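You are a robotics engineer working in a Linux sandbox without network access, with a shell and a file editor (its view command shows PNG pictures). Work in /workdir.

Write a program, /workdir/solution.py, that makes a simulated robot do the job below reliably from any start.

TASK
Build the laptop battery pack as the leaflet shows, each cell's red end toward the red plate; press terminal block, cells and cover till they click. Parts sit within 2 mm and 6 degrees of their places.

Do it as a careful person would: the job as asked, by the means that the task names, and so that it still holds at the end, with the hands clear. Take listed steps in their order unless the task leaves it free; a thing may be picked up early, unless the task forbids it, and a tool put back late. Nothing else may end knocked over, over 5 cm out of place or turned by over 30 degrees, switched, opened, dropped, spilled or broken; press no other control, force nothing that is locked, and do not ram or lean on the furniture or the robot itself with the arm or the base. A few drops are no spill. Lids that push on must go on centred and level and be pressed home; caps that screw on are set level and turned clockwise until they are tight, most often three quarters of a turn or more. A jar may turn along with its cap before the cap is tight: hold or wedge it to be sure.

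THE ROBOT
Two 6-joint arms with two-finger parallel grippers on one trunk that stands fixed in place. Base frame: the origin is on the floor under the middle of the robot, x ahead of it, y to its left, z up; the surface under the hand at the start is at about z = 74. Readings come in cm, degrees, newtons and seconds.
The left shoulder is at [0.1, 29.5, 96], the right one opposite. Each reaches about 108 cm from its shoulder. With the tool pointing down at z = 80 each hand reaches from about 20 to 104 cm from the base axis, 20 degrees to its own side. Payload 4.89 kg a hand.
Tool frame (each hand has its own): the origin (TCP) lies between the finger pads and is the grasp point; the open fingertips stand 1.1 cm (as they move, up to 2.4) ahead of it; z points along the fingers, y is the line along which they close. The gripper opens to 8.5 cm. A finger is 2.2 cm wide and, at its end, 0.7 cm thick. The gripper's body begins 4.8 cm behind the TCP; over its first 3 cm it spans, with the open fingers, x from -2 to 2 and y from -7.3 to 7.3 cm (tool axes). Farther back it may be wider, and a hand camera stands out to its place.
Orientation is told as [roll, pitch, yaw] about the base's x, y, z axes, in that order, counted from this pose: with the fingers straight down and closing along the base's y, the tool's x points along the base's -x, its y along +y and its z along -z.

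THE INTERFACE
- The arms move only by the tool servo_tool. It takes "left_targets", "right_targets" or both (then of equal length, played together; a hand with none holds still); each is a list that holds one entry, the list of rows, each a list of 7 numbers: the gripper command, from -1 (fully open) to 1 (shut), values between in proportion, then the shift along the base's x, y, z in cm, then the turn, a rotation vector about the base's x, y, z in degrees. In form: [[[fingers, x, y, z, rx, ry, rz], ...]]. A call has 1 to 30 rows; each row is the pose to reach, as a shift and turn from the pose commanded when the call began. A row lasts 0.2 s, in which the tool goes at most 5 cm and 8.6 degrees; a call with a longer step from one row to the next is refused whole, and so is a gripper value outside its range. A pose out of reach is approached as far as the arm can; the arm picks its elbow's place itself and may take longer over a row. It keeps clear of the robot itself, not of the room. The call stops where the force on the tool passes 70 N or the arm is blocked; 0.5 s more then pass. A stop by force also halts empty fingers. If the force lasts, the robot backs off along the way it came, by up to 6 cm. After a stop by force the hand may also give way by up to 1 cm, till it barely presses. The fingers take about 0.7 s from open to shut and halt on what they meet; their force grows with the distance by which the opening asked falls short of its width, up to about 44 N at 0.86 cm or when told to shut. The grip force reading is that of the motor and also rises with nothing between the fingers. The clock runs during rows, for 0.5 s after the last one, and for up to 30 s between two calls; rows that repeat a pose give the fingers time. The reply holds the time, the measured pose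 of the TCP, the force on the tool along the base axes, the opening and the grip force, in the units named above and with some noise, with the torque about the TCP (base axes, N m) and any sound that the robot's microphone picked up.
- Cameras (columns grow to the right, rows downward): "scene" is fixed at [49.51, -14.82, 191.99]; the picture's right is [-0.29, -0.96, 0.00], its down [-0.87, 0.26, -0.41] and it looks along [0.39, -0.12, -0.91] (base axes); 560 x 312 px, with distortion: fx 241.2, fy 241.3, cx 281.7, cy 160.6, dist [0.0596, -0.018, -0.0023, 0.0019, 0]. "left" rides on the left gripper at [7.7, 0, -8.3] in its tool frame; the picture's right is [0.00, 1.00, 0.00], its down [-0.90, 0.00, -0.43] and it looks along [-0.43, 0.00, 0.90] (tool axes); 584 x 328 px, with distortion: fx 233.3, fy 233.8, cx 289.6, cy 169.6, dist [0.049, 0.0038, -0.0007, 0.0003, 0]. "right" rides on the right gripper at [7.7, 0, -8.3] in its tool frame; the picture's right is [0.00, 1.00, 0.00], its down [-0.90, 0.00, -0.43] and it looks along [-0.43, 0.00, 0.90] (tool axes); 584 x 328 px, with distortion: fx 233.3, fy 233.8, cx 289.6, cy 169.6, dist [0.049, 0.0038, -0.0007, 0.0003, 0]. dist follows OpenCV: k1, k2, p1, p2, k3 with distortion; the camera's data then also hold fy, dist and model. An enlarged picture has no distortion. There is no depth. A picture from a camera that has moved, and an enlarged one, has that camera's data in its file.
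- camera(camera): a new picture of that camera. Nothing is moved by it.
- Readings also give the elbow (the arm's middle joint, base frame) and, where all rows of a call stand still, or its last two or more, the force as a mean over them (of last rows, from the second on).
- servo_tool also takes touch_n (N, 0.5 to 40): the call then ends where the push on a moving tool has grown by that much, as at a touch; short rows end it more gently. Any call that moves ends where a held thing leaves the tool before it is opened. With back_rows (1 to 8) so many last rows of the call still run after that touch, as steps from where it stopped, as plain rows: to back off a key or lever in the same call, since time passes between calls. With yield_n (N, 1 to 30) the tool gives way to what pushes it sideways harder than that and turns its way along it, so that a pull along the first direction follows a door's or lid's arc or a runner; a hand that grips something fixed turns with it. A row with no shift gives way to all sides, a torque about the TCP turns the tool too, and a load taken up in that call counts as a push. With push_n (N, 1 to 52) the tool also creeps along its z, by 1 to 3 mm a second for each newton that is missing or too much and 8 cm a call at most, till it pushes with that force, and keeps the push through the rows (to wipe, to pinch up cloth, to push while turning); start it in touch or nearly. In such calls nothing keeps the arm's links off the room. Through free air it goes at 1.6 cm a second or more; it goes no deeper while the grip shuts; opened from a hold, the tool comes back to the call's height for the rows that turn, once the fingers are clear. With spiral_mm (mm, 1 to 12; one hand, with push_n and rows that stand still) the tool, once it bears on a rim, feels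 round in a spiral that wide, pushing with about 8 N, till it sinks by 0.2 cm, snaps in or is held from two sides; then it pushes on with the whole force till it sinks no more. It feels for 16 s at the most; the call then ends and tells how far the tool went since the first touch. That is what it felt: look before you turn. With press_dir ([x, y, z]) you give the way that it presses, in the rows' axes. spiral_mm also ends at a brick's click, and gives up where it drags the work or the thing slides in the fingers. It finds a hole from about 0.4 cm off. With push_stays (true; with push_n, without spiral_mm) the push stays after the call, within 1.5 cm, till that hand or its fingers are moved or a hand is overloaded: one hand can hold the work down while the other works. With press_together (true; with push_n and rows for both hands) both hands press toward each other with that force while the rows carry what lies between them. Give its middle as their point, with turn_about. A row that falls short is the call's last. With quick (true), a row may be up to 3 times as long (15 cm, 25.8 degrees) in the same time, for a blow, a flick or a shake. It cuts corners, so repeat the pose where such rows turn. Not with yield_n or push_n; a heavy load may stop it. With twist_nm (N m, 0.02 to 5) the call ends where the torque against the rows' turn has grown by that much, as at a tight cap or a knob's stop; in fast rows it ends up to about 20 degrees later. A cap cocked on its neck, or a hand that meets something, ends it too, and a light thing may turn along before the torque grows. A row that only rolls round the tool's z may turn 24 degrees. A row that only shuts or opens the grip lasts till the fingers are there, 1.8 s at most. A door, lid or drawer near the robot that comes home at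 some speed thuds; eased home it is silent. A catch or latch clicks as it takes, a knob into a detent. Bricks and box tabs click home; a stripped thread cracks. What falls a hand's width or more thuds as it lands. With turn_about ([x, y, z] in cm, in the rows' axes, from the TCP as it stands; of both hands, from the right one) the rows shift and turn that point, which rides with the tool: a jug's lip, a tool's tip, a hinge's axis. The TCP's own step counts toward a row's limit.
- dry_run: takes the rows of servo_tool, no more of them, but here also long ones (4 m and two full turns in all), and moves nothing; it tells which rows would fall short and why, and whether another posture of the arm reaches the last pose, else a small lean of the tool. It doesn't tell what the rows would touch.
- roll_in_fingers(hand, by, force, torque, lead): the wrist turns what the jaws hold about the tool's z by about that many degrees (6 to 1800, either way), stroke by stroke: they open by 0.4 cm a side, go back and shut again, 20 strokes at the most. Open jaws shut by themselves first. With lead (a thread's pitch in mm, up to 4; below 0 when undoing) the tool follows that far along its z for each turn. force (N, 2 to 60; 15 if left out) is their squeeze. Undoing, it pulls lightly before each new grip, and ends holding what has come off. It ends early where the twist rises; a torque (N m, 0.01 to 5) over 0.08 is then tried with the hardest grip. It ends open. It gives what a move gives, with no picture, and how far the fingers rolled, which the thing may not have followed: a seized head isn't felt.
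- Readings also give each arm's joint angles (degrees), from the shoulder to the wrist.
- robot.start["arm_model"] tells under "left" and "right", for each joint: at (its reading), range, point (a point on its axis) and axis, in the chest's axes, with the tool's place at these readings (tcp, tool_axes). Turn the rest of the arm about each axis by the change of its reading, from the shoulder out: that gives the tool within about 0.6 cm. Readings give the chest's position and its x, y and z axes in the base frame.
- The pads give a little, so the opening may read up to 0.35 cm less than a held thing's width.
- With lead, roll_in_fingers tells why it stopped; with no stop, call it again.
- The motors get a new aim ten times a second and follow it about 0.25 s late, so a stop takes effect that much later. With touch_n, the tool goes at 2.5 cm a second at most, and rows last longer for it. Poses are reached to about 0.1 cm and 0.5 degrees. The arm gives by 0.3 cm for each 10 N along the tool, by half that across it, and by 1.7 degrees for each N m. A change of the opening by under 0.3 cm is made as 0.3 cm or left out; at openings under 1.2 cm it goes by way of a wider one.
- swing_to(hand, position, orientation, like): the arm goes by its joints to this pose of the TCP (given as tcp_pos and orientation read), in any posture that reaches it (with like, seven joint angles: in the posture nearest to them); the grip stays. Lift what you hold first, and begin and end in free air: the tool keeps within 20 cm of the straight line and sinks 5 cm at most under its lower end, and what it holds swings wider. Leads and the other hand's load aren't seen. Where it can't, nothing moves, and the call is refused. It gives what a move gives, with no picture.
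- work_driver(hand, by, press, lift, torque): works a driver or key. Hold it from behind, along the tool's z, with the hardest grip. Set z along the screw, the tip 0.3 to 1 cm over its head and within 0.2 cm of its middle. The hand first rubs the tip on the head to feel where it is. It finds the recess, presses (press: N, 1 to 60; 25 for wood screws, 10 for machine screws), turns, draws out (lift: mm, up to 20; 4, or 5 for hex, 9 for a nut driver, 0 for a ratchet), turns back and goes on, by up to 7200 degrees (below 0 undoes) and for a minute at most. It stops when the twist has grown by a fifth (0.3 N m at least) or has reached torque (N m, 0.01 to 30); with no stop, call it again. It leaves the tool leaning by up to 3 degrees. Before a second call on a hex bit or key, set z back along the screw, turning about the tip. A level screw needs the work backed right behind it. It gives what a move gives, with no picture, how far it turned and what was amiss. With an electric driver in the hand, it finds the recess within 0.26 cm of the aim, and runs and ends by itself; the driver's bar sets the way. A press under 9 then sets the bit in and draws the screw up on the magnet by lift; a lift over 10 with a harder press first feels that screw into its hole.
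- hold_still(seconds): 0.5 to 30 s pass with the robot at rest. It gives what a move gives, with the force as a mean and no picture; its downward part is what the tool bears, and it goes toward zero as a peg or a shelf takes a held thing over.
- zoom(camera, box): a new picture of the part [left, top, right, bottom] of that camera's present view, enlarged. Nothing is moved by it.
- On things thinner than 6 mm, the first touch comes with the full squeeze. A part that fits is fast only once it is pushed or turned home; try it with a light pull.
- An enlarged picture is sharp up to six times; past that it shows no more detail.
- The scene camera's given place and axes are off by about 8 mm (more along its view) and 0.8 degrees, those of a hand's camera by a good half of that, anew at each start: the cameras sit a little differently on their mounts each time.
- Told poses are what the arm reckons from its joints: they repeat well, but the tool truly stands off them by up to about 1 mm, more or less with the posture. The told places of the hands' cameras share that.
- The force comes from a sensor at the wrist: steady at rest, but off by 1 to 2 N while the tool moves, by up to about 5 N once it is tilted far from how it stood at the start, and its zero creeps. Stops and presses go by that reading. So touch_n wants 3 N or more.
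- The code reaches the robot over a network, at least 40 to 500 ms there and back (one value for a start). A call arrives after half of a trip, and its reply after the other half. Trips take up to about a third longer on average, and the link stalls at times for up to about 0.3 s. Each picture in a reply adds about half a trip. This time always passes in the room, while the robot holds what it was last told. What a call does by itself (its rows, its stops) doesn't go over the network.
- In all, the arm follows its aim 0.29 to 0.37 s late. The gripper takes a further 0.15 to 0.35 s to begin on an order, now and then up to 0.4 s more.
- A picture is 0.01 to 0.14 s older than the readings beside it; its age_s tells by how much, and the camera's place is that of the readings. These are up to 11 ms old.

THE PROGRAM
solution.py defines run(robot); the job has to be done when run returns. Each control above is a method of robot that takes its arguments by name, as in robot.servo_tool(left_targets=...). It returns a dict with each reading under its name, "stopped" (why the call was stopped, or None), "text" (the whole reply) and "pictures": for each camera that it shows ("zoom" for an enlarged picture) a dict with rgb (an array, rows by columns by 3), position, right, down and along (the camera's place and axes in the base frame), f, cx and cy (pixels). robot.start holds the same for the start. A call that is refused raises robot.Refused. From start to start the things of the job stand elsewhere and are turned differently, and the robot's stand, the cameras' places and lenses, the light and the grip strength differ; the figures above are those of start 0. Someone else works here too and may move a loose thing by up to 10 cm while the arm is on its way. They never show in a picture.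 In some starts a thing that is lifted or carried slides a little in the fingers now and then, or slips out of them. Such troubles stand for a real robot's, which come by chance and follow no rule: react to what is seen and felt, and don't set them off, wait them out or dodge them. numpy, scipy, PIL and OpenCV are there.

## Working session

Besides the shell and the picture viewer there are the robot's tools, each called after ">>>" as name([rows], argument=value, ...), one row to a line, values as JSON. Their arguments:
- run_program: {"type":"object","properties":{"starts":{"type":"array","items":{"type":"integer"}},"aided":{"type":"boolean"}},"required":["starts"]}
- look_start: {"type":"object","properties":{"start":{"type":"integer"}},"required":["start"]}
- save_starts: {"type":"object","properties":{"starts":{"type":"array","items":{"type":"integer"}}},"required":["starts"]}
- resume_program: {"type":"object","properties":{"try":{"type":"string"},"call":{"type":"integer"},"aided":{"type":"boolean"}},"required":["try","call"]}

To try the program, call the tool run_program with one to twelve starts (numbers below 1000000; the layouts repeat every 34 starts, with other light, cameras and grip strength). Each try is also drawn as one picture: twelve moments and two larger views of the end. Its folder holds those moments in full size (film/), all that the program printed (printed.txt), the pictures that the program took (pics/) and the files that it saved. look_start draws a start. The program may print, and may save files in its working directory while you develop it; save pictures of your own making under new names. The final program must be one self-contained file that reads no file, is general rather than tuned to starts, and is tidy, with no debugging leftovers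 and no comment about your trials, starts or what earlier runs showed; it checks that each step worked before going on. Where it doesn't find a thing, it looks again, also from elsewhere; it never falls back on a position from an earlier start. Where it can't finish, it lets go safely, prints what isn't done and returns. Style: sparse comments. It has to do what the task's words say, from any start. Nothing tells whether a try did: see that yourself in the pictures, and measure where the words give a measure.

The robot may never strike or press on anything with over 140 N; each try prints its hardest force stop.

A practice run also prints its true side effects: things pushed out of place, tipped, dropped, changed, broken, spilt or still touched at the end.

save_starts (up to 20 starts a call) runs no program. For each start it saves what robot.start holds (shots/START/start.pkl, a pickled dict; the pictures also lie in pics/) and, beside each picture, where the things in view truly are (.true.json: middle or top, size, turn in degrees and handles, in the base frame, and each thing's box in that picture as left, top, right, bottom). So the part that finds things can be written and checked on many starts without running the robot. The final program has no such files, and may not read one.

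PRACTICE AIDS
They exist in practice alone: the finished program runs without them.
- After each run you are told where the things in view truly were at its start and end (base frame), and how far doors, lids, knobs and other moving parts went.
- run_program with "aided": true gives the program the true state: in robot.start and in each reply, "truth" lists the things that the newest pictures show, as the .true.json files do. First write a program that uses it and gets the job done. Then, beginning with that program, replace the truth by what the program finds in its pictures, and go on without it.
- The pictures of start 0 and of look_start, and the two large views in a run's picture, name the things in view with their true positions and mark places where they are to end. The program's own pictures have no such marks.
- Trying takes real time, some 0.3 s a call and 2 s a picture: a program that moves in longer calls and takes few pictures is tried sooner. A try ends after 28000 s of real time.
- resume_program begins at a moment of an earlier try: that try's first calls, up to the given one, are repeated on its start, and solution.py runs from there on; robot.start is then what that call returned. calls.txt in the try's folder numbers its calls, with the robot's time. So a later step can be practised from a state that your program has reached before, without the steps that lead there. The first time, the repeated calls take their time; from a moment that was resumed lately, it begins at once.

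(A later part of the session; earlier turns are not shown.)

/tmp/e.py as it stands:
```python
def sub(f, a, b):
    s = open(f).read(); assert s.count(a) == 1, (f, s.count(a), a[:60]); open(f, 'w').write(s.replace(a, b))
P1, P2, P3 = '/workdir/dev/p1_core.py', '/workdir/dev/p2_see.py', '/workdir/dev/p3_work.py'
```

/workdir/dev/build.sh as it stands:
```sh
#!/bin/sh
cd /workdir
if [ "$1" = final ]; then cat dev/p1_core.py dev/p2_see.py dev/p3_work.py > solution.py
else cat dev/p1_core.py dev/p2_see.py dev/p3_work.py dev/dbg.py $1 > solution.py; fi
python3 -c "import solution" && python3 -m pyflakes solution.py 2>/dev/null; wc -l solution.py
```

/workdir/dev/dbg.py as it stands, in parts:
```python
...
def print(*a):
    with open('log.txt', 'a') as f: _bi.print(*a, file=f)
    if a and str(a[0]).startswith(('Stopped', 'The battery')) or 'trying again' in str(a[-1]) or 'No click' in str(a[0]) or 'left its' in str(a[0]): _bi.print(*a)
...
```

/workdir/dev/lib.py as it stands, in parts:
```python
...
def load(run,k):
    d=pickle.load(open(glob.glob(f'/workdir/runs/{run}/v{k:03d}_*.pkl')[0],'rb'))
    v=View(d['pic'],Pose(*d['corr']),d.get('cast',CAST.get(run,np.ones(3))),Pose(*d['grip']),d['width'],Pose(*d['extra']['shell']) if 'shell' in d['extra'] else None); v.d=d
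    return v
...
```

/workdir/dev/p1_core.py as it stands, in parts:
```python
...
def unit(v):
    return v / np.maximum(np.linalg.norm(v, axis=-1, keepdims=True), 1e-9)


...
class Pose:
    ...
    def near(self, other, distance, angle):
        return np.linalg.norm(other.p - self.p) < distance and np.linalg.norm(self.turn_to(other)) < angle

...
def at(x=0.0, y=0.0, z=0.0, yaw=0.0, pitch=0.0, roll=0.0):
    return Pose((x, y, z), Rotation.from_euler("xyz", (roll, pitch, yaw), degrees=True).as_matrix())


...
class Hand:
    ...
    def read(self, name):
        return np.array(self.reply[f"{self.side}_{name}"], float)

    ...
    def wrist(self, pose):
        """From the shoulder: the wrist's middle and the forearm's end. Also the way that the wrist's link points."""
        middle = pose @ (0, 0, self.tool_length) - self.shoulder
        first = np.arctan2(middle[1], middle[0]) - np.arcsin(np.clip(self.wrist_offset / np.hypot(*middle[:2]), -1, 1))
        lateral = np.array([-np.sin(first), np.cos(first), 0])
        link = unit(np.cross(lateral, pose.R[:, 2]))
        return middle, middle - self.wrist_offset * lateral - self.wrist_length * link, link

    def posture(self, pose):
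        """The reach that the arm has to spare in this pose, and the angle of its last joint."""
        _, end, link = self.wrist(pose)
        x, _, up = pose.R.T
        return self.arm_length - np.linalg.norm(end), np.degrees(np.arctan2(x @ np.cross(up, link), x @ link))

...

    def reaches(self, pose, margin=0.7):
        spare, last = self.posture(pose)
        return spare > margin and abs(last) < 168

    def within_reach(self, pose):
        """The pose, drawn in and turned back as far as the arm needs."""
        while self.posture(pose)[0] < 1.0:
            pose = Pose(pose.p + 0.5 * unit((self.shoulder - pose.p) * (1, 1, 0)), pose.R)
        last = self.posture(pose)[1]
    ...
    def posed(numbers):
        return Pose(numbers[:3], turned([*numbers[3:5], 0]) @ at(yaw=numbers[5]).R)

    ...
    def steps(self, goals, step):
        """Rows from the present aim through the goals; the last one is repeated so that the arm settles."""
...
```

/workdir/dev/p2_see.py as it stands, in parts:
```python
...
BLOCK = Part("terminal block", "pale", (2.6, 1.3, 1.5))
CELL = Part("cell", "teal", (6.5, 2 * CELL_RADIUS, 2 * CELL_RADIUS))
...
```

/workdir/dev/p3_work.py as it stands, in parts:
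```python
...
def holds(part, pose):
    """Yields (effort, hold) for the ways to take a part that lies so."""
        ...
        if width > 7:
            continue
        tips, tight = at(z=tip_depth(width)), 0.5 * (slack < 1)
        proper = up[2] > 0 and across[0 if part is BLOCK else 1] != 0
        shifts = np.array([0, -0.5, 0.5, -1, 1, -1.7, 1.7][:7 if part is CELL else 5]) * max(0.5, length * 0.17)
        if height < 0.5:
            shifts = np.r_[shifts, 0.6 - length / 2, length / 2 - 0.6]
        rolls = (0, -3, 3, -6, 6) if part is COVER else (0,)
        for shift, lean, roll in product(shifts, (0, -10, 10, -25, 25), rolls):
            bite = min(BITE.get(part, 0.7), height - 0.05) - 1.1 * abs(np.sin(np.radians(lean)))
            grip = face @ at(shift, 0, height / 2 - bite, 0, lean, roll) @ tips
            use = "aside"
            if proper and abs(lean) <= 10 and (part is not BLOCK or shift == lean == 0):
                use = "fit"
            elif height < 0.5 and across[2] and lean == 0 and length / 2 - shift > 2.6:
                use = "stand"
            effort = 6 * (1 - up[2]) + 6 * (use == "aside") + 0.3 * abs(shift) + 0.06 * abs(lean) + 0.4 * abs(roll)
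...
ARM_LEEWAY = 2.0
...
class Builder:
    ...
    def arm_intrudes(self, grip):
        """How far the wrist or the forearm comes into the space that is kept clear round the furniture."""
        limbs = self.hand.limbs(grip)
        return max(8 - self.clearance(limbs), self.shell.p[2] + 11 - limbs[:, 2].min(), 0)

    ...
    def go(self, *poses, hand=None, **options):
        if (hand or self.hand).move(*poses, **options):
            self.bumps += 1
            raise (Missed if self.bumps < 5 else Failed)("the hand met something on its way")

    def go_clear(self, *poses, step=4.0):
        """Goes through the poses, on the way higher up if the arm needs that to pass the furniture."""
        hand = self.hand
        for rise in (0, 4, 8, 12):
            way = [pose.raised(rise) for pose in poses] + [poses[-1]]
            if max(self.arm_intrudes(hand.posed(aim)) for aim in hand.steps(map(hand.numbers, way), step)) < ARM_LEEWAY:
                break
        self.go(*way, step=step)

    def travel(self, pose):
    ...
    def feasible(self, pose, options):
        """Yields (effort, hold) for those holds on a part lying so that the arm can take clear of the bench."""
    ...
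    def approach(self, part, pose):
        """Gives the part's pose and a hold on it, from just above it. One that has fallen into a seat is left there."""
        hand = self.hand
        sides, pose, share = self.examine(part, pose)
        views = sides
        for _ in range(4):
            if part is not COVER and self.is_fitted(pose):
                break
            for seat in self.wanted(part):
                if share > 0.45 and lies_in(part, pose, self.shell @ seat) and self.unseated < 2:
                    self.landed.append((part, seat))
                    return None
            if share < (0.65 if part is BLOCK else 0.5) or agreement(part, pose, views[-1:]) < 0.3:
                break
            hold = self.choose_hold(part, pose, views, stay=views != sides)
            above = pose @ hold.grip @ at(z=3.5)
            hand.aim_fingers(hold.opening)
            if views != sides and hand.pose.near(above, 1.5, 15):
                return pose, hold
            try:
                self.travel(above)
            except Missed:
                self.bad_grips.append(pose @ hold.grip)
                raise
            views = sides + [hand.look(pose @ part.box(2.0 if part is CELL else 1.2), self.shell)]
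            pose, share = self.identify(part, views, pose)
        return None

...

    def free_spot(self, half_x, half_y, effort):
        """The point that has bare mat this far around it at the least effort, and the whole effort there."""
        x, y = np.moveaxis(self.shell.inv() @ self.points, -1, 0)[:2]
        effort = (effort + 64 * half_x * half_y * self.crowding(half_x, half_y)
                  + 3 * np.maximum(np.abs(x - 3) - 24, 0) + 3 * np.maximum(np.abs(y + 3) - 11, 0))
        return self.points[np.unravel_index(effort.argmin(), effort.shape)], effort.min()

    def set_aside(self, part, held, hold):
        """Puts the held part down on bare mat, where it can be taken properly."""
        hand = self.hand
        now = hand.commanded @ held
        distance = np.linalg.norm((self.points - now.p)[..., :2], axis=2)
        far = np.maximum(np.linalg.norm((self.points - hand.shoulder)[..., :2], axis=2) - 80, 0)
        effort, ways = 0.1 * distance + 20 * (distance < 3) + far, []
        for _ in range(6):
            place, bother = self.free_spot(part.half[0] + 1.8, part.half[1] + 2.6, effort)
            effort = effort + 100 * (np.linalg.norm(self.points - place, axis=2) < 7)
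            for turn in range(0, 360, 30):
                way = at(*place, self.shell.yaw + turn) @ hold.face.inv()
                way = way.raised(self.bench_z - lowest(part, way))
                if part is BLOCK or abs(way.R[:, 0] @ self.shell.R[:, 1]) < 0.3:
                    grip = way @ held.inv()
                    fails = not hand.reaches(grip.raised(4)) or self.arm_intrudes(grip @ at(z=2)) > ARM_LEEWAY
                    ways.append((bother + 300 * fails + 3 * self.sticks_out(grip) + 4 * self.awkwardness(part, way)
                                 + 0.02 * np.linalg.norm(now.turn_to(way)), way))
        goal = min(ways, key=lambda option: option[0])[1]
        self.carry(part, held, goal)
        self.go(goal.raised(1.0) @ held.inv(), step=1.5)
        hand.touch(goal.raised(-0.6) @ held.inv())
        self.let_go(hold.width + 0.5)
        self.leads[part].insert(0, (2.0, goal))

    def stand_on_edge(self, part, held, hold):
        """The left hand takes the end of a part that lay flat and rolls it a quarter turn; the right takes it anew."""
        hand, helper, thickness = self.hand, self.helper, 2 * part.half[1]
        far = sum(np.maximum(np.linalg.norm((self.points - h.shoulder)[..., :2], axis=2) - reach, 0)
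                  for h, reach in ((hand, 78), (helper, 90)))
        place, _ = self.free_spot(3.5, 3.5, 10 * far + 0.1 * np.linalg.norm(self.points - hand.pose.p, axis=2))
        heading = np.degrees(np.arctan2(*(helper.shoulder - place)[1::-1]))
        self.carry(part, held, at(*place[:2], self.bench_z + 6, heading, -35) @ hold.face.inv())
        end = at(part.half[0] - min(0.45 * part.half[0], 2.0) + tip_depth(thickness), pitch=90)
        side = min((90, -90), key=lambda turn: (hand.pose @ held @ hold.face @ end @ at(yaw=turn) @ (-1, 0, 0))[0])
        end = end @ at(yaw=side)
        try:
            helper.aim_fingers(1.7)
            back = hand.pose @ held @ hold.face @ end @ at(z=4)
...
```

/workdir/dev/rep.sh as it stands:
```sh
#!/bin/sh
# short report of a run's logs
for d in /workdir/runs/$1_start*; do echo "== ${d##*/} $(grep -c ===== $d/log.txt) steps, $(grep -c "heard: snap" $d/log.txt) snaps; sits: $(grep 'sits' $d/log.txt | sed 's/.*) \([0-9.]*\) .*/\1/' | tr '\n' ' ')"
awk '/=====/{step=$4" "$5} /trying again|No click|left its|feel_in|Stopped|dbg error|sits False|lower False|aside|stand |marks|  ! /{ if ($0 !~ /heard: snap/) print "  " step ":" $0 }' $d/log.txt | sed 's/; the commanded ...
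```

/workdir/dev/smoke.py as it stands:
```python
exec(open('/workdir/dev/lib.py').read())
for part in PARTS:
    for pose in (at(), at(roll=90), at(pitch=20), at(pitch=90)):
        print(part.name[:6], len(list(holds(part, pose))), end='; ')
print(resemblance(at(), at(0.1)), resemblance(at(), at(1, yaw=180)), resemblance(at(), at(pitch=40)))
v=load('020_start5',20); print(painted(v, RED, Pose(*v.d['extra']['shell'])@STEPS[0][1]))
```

```bash
cd /workdir && cat > /tmp/ed.py <<'E'
exec(open('/tmp/e.py').read())
sub(P1,'''    def reaches(self, pose, margin=0.7):
        spare, last = self.posture(pose)
        return spare > margin and abs(last) < 168

    def within_reach(self, pose):
        """The pose, drawn in and turned back as far as the arm needs."""
        while self.posture(pose)[0] < 1.0:
''','''    def cramped(self, pose):
        """Whether the folded arm would meet its own shoulder."""
        return np.linalg.norm(self.wrist(pose)[1]) < 17.0

    def reaches(self, pose, margin=0.7):
        spare, last = self.posture(pose)
        return spare > margin and abs(last) < 168 and not self.cramped(pose)

    def uncramped(self, pose):
        while self.cramped(pose):
            pose = Pose(pose.p + 0.5 * unit(self.wrist(pose)[0] * (1, 1, 0)), pose.R)
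        return pose

    def within_reach(self, pose):
        """The pose, moved out or in and turned back as far as the arm needs."""
        pose = self.uncramped(pose)
        while self.posture(pose)[0] < 1.0:
''')
sub(P3,"product(shifts, (0, -10, 10, -25, 25), rolls)","product(shifts, (0, -10, 10, -25, 25, -38, 38), rolls)")
sub(P3,'''        """Goes through the poses, on the way higher up if the arm needs that to pass the furniture."""
''','''        """Goes through the poses, on the way higher up or farther out if the arm needs that to pass."""
''')
sub(P3,'''            if max(self.arm_intrudes(hand.posed(aim)) for aim in hand.steps(map(hand.numbers, way), step)) < ARM_LEEWAY:
                break
        self.go(*way, step=step)
''','''            path = [hand.posed(aim) for aim in hand.steps(map(hand.numbers, way), step)]
            if any(map(hand.cramped, path)):
                way = path = [hand.uncramped(pose) for pose in path]
            if max(map(self.arm_intrudes, path)) < ARM_LEEWAY:
                break
        self.go(*way, step=step)
''')
sub(P3,'''                self.bad_grips.append(pose @ hold.grip)
                raise
''','''                self.bad_grips.append(pose @ hold.grip)
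                raise
            if not hand.pose.near(above, 1.0, 5):
                self.bad_grips.append(pose @ hold.grip)
''')
sub(P3,'''    def free_spot(self, half_x, half_y, effort):''','''    def out_of_range(self, hand, reach):
        """For each point of the bench, how far it lies outside the ring in which the arm works with ease."""
        distance = np.linalg.norm((self.points - hand.shoulder)[..., :2], axis=2)
        return np.abs(distance - np.clip(distance, 34, reach))

    def free_spot(self, half_x, half_y, effort):''')
sub(P3,'''        far = np.maximum(np.linalg.norm((self.points - hand.shoulder)[..., :2], axis=2) - 80, 0)
        effort, ways = 0.1 * distance + 20 * (distance < 3) + far, []
''','''        effort, ways = 0.1 * distance + 20 * (distance < 3) + self.out_of_range(hand, 80), []
''')
sub(P3,'''        far = sum(np.maximum(np.linalg.norm((self.points - h.shoulder)[..., :2], axis=2) - reach, 0)
                  for h, reach in ((hand, 78), (helper, 90)))
''','''        far = self.out_of_range(hand, 78) + self.out_of_range(helper, 90)
''')
E
python3 /tmp/ed.py && dev/build.sh && python3 dev/smoke.py | tail -3 | cut -c1-200 && cat > /tmp/t.py <<'E'
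exec(open('/workdir/dev/lib.py').read())
import types,time
rb=types.SimpleNamespace(start=pickle.load(open('/workdir/shots/31/start.pkl','rb')))
b=Builder(rb); b.shell=at(42.1,-22,74.63,-90)
def best(part,pose):
    o=sorted(b.feasible(pose,holds(part,pose)),key=lambda o:o[0])
    return '%s%02d'%(o[0][1].use[0],(pose@o[0][1].grip).tilt) if o else ' - '
print(best(CELL,at(24.5,-37,75.2,-20,-6)))
t=time.time()
for part,z in ((CELL,74.91),(BLOCK,74.75)):
  for x in (22,25,28,32):
    print(part.name[:4],x,' | '.join(' '.join(best(part,at(x,y,z,yaw)) for yaw in (0,45,90,135)) for y in (-55,-42,-32,-20)))
print(time.time()-t)
E
python3 /tmp/t.py
```

```text
1694 solution.py
cover 700; cover 700; cover 700; cover 1400; cell 392; cell 392; cell 392; cell 392; plus p 280; plus p 400; plus p 280; plus p 280; minus  280; minus  400; minus  280; minus  280; link p 280; link p 
0.0
a19
cell 22 a25 a25 a25 a25 | a25 a38 a38 a38 | a25 a25 a25 a25 | f09 f09 f09 a10
cell 25 a25 a25 a25 f10 | a25 a25 a25 a25 | a25 a25 a25 a25 | f00 f00 f00 f00
cell 28 f09 a09 f09 f10 | a25 a25 a25 a25 | f09 f09 a09 a10 | f00 f00 f00 f00
cell 32 f00 f00 f00 f00 | f09 f09 a09 f10 | f00 f00 f09 f10 | f00 f00 f00 f00
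term 22 a25 a25 a25 a25 | a25 a38 a25 a38 | a25 a25 a25 a25 | a09 a09 a09 a10
term 25 a25 a25 a25 a25 | a25 a25 a25 a25 | a25 a25 a25 a25 | f00 f00 f00 f00
term 28 a09 a09 a09 a10 | a25 a25 a25 a25 | a09 a09 a09 a10 | f00 f00 f00 f00
term 32 f00 f00 f00 f00 | a09 a09 a09 a10 | a09 a09 a09 a10 | f00 f00 f00 f00
21.500512838363647
```

>>> run_program(starts=[31,65,99,133,63,46])

```text
start 31: the program ran to its end; ended at 625 s after 380 calls; force stops 0; side effects: none; picture: runs/043_start31/film.png
truly, at the start (base frame, cm): protection board middle [32.2, -1.9, 75.3], turned -1.0 degrees; white terminal block middle [52.3, -4.4, 74.7], turned -138.0 degrees; lithium cell middle [32.3, -21.6, 74.9], turned -179.0 degrees; lithium cell middle [24.9, -11.1, 74.9], turned -99.0 degrees; lithium cell middle [48.5, -49.1, 74.9], turned 123.0 degrees; lithium cell middle [40.6, -58.1, 74.9], turned -55.0 degrees; lithium cell middle [24.5, -37.0, 75.2], turned -20.0 degrees; lithium cell middle [31.1, -56.2, 74.9], turned -120.0 degrees; battery pack cover middle [51.3, -30.7, 74.6], turned 88.0 degrees; cell cradle middle [30.5, -35.8, 74.5], turned -88.0 degrees; battery leaflet middle [74.0, -29.1, 87.3], turned -88.0 degrees; battery pack shell middle [42.5, -23.0, 75.2], turned -90.0 degrees; slotted parts stand middle [32.1, -8.3, 74.5], turned -91.0 degrees
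truly, at the end (base frame, cm): white terminal block middle [42.6, -34.7, 75.4], turned -90.0 degrees; lithium cell middle [41.0, -28.9, 75.6], turned -90.0 degrees; battery pack cover middle [42.6, -22.9, 76.1], turned -90.0 degrees; battery pack shell middle [42.6, -22.9, 75.2], turned -90.0 degrees; cell cradle middle [30.5, -35.8, 74.5], turned -88.0 degrees; slotted parts stand middle [32.1, -8.3, 74.5], turned -91.0 degrees; battery leaflet middle [74.0, -29.1, 87.3], turned -88.0 degrees
The battery pack is built.

start 65: the program ran to its end; ended at 677 s after 389 calls; force stops 0; side effects: none; picture: runs/043_start65/film.png
truly, at the start (base frame, cm): blue minus plate middle [32.1, -8.3, 75.4], turned -91.0 degrees; yellow link plate middle [32.0, -14.7, 75.4], turned -91.0 degrees; yellow link plate middle [32.1, -5.1, 75.4], turned -91.0 degrees; red plus plate middle [32.0, -11.5, 75.4], turned -91.0 degrees; protection board middle [32.2, -1.9, 75.3], turned -1.0 degrees; white terminal block middle [52.3, -4.4, 74.7], turned -138.0 degrees; lithium cell middle [32.3, -21.6, 74.9], turned -179.0 degrees; lithium cell middle [24.9, -11.1, 74.9], turned -99.0 degrees; lithium cell middle [48.6, -49.1, 74.9], turned 123.0 degrees; lithium cell middle [40.6, -58.1, 74.9], turned -55.0 degrees; lithium cell middle [24.5, -37.0, 75.2], turned -20.0 degrees; lithium cell middle [31.1, -56.2, 74.9], turned -120.0 degrees; battery pack cover middle [51.3, -30.7, 74.6], turned 88.0 degrees; slotted parts stand middle [32.1, -8.3, 74.5], turned -91.0 degrees; battery pack shell middle [42.5, -23.0, 75.2], turned -90.0 degrees; cell cradle middle [30.5, -35.8, 74.5], turned -88.0 degrees
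truly, at the end (base frame, cm): protection board middle [44.7, -22.0, 75.5], turned 90.0 degrees; white terminal block middle [42.6, -34.8, 75.4], turned -90.0 degrees; lithium cell middle [41.0, -15.0, 75.6], turned -90.0 degrees; battery pack cover middle [42.6, -23.0, 76.1], turned -90.0 degrees; battery pack shell middle [42.6, -23.0, 75.2], turned -90.0 degrees; cell cradle middle [30.5, -35.8, 74.5], turned -88.0 degrees; slotted parts stand middle [32.1, -8.3, 74.5], turned -91.0 degrees; battery leaflet middle [74.0, -29.1, 87.3], turned -88.0 degrees
The battery pack is built.

start 99: the program ran to its end; ended at 859 s after 393 calls; force stops 0; side effects: none; picture: runs/043_start99/film.png
truly, at the start (base frame, cm): blue minus plate middle [32.1, -8.3, 75.4], turned -91.0 degrees; yellow link plate middle [32.0, -14.7, 75.4], turned -91.0 degrees; yellow link plate middle [32.1, -5.1, 75.4], turned -91.0 degrees; red plus plate middle [32.0, -11.5, 75.4], turned -91.0 degrees; protection board middle [32.2, -1.9, 75.3], turned -1.0 degrees; white terminal block middle [52.3, -4.4, 74.7], turned -138.0 degrees; lithium cell middle [32.3, -21.6, 74.9], turned -179.0 degrees; lithium cell middle [24.9, -11.1, 74.9], turned -99.0 degrees; lithium cell middle [48.5, -49.1, 74.9], turned 123.0 degrees; lithium cell middle [40.6, -58.1, 74.9], turned -55.0 degrees; lithium cell middle [24.5, -37.0, 75.2], turned -20.0 degrees; lithium cell middle [31.1, -56.2, 74.9], turned -120.0 degrees; battery pack cover middle [51.3, -30.7, 74.6], turned 88.0 degrees; battery pack shell middle [42.5, -23.0, 75.2], turned -90.0 degrees; slotted parts stand middle [32.1, -8.3, 74.5], turned -91.0 degrees; cell cradle middle [30.5, -35.8, 74.5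], turned -88.0 degrees
truly, at the end (base frame, cm): blue minus plate middle [42.1, -11.4, 75.5], turned -90.0 degrees; yellow link plate middle [42.2, -18.5, 75.5], turned -90.0 degrees; yellow link plate middle [42.2, -25.5, 75.5], turned -89.0 degrees; red plus plate middle [42.1, -32.4, 75.5], turned -90.0 degrees; protection board middle [44.7, -21.9, 75.5], turned 90.0 degrees; white terminal block middle [42.6, -34.7, 75.4], turned -91.0 degrees; lithium cell middle [41.0, -14.9, 75.6], turned -90.0 degrees; lithium cell middle [41.0, -28.9, 75.6], turned -90.0 degrees; battery pack cover middle [42.6, -22.9, 76.1], turned -90.0 degrees; battery pack shell middle [42.6, -22.9, 75.2], turned -90.0 degrees; cell cradle middle [30.5, -35.8, 74.5], turned -88.0 degrees; slotted parts stand middle [32.1, -8.3, 74.5], turned -91.0 degrees; battery leaflet middle [74.0, -29.1, 87.3], turned -88.0 degrees
the link plate slipped out of the fingers - trying again
The battery pack is built.

start 133: the program ran to its end; ended at 666 s after 400 calls; force stops 0; side effects: none; picture: runs/043_start133/film.png
truly, at the start (base frame, cm): blue minus plate middle [32.1, -8.3, 75.4], turned -91.0 degrees; yellow link plate middle [32.0, -14.7, 75.4], turned -91.0 degrees; yellow link plate middle [32.1, -5.1, 75.4], turned -91.0 degrees; red plus plate middle [32.0, -11.5, 75.4], turned -91.0 degrees; protection board middle [32.2, -1.9, 75.3], turned -1.0 degrees; white terminal block middle [52.3, -4.4, 74.7], turned -138.0 degrees; lithium cell middle [32.3, -21.6, 74.9], turned -179.0 degrees; lithium cell middle [24.9, -11.1, 74.9], turned -99.0 degrees; lithium cell middle [48.6, -49.1, 74.9], turned 123.0 degrees; lithium cell middle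 [40.6, -58.1, 74.9], turned -55.0 degrees; lithium cell middle [24.5, -37.0, 75.2], turned -20.0 degrees; lithium cell middle [31.1, -56.2, 74.9], turned -120.0 degrees; battery pack cover middle [51.3, -30.7, 74.6], turned 88.0 degrees; battery leaflet middle [74.0, -29.1, 87.3], turned -88.0 degrees; battery pack shell middle [42.5, -23.0, 75.2], turned -90.0 degrees; slotted parts stand middle [32.1, -8.3, 74.5], turned -91.0 degrees
truly, at the end (base frame, cm): white terminal block middle [42.6, -34.8, 75.4], turned -90.0 degrees; lithium cell middle [41.0, -29.0, 75.6], turned -90.0 degrees; battery pack cover middle [42.6, -23.0, 76.1], turned -90.0 degrees; battery pack shell middle [42.6, -23.0, 75.2], turned -90.0 degrees; cell cradle middle [30.5, -35.8, 74.5], turned -88.0 degrees; slotted parts stand middle [32.1, -8.3, 74.5], turned -91.0 degrees; battery leaflet middle [74.0, -29.1, 87.3], turned -88.0 degrees
The battery pack is built.

start 63: the program ran to its end; ended at 698 s after 359 calls; force stops 0; side effects: none; picture: runs/043_start63/film.png
truly, at the start (base frame, cm): blue minus plate middle [38.6, -7.1, 75.4], turned -96.0 degrees; yellow link plate middle [37.9, -13.5, 75.4], turned -96.0 degrees; red plus plate middle [38.2, -10.3, 75.4], turned -96.0 degrees; protection board middle [39.2, -0.8, 75.3], turned -6.0 degrees; white terminal block middle [30.7, -8.3, 74.7], turned 157.0 degrees; lithium cell middle [37.5, -22.1, 74.9], turned 16.0 degrees; lithium cell middle [31.9, -32.2, 74.9], turned -105.0 degrees; lithium cell middle [51.6, -54.1, 74.9], turned -63.0 degrees; lithium cell middle [40.8, -57.6, 74.9], turned -175.0 degrees; lithium cell middle [51.7, -44.0, 74.9], turned 131.0 degrees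; lithium cell middle [46.3, -44.9, 74.9], turned 87.0 degrees; battery pack cover middle [60.5, -27.4, 74.6], turned 91.0 degrees; battery pack shell middle [52.5, -23.0, 75.2], turned -90.0 degrees; wireless card middle [18.0, -73.0, 90.1], turned -83.0 degrees; slotted parts stand middle [38.6, -7.1, 74.5], turned -96.0 degrees; cell cradle middle [40.0, -36.0, 74.5], turned -90.0 degrees
truly, at the end (base frame, cm): protection board middle [54.8, -21.9, 75.5], turned 90.0 degrees; lithium cell middle [51.0, -28.9, 75.6], turned -90.0 degrees; lithium cell middle [51.0, -14.9, 75.6], turned -90.0 degrees; battery pack cover middle [52.6, -22.9, 76.1], turned -90.0 degrees; battery pack shell middle [52.6, -22.9, 75.2], turned -90.0 degrees; battery leaflet middle [77.3, -32.3, 87.3], turned -87.0 degrees; cell cradle middle [40.0, -36.0, 74.5], turned -90.0 degrees; slotted parts stand middle [38.6, -7.1, 74.5], turned -96.0 degrees
The battery pack is built.

start 46: the program ran to its end; ended at 826 s after 389 calls; force stops 0; side effects: none; picture: runs/043_start46/film.png
truly, at the start (base frame, cm): blue minus plate middle [42.2, -7.0, 75.4], turned -96.0 degrees; yellow link plate middle [41.6, -13.3, 75.4], turned -96.0 degrees; yellow link plate middle [42.6, -3.8, 75.4], turned -96.0 degrees; red plus plate middle [41.9, -10.1, 75.4], turned -96.0 degrees; protection board middle [42.9, -0.6, 75.3], turned -6.0 degrees; white terminal block middle [53.8, -1.2, 74.7], turned 83.0 degrees; lithium cell middle [39.0, -19.6, 74.9], turned -27.0 degrees; lithium cell middle [63.0, -14.5, 74.9], turned 54.0 degrees; lithium cell middle [32.1, -33.2, 74.9], turned -77.0 degrees; lithium cell middle [52.9, -45.3, 74.9], turned -127.0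 degrees; lithium cell middle [33.3, -10.9, 74.9], turned 56.0 degrees; lithium cell middle [50.6, -45.1, 74.9], turned 55.0 degrees; battery pack cover middle [64.3, -38.1, 74.6], turned -78.0 degrees; cell cradle middle [40.0, -36.0, 74.5], turned -90.0 degrees; slotted parts stand middle [42.2, -7.0, 74.5], turned -96.0 degrees; battery pack shell middle [52.5, -23.0, 75.2], turned -90.0 degrees
truly, at the end (base frame, cm): blue minus plate middle [52.2, -11.5, 75.5], turned -90.0 degrees; yellow link plate middle [52.1, -25.5, 75.5], turned -90.0 degrees; yellow link plate middle [52.1, -18.5, 75.5], turned -89.0 degrees; red plus plate middle [52.1, -32.5, 75.5], turned -90.0 degrees; protection board middle [54.7, -22.0, 75.5], turned -90.0 degrees; white terminal block middle [52.6, -34.7, 75.4], turned -90.0 degrees; lithium cell middle [53.2, -29.0, 75.6], turned -90.0 degrees; lithium cell middle [51.0, -29.0, 75.6], turned -90.0 degrees; lithium cell middle [51.0, -22.0, 75.6], turned -90.0 degrees; lithium cell middle [51.0, -15.0, 75.6], turned -90.0 degrees; battery pack cover middle [52.6, -23.0, 76.1], turned -90.0 degrees; battery pack shell middle [52.6, -23.0, 75.2], turned -90.0 degrees; cell cradle middle [40.0, -36.0, 74.5], turned -90.0 degrees; slotted parts stand middle [42.2, -7.0, 74.5], turned -96.0 degrees; battery leaflet middle [83.0, -21.3, 87.3], turned -87.0 degrees
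The battery pack is built.
```

```bash
cd /workdir && dev/rep.sh 043 2>&1 | head -80; cat dev/build.sh; wc -l dev/p*.py
```

```text
== 043_start133 13 steps, 8 snaps; sits: 0.80 0.75 0.81 0.83 0.50 1.00 0.74 0.71 0.67 0.83 0.80 0.78 0.72 
 :[44 v10] ! early touch 0.95 [0.3 0.5 0.7] [-0.04 0. 0.01]
 5 terminal:[268 v42] feel_in shift 1.2000000000000002 -0.05
 6 cell:[295 v46] hold (1.01 0.00 2.38 | 0.0 25.0 -0.0) open 3.22 aside yaw -20
 6 cell:[315 v46] aside (20.76 -1.99 0.28 | 0.0 0.0 -0.0)
 11 cell:[588 v69] feel_in shift 2.1 -0.05
== 043_start31 13 steps, 8 snaps; sits: 0.88 0.73 0.88 0.77 0.86 1.00 0.83 0.71 0.72 0.86 0.81 0.74 0.72 
 2 link: marks 8 (0.09 0.05 0.00 | 0.0 0.0 0.0) []
 5 terminal:[259 v42] feel_in shift 1.2000000000000002 -0.05
 6 cell:[284 v45] hold (1.01 0.00 2.38 | 0.0 25.0 -0.0) open 3.22 aside yaw -21
 6 cell:[303 v45] aside (20.68 -1.78 0.28 | 0.0 0.0 -0.0)
== 043_start46 13 steps, 8 snaps; sits: 0.81 0.65 0.84 0.84 0.64 0.82 0.80 0.62 0.67 0.88 0.97 0.71 0.79 
 6 cell:[345 v45] hold (-0.00 0.31 1.68 | 0.0 10.0 90.0) open 7.90 aside yaw 13
 6 cell:[368 v45] aside (27.00 7.07 0.28 | 0.0 0.0 0.0)
 9 cell:[542 v60] hold (-0.00 0.25 1.51 | 0.0 0.0 -90.0) open 7.90 aside yaw -34
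 9 cell:[566 v60] aside (20.48 -4.29 0.28 | 0.0 0.0 180.0)
 9 cell:[622 v63] feel_in shift 2.1 0.05
== 043_start63 13 steps, 8 snaps; sits: 0.89 0.77 0.89 0.87 0.71 0.98 0.93 0.74 0.80 0.86 0.74 0.86 0.81 
 4 protection: marks 7 (-0.10 0.02 0.00 | 0.0 0.0 -0.1) []
 12 cover:[659 v71] ! jiggle sank 0.24
== 043_start65 13 steps, 8 snaps; sits: 0.86 0.84 0.82 0.84 0.48 1.00 0.71 0.72 0.75 0.88 0.78 0.83 0.81 
 5 terminal:[265 v42] feel_in shift 1.2000000000000002 0.05
 6 cell:[292 v46] hold (1.01 0.00 2.38 | 0.0 25.0 0.0) open 3.22 aside yaw -20
 6 cell:[313 v46] aside (20.80 -1.74 0.28 | 0.0 0.0 -0.0)
 11 cell:[600 v69] feel_in shift 2.1 -0.05
== 043_start99 13 steps, 8 snaps; sits: 0.80 0.79 0.89 0.87 0.56 1.00 0.80 0.74 0.72 0.96 0.90 0.70 0.79 
 :[56 v10] ! early touch 0.91 [ 0.5 -0.1 0.2] [ 0.04 0.03 -0.01]
 2 link: ! [188] row 5 (right hand): the held thing left the tool []
 2 link:the link plate slipped out of the fingers - trying again
 6 cell:[402 v53] hold (1.01 0.00 2.38 | 0.0 25.0 -0.0) open 3.22 aside yaw -20
 6 cell:[426 v53] aside (20.77 -1.95 0.28 | 0.0 0.0 0.0)
 12 cover:[817 v81] ! jiggle sank 0.41
#!/bin/sh
cd /workdir
if [ "$1" = final ]; then cat dev/p1_core.py dev/p2_see.py dev/p3_work.py > solution.py
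else cat dev/p1_core.py dev/p2_see.py dev/p3_work.py dev/dbg.py $1 > solution.py; fi
python3 -c "import solution" && python3 -m pyflakes solution.py 2>/dev/null; wc -l solution.py
   494 dev/p1_core.py
   447 dev/p1_old.py
   313 dev/p2_old.py
   352 dev/p2_see.py
   277 dev/p2_see.v1.py
   435 dev/p3_old.py
   746 dev/p3_work.py
  3064 total
```

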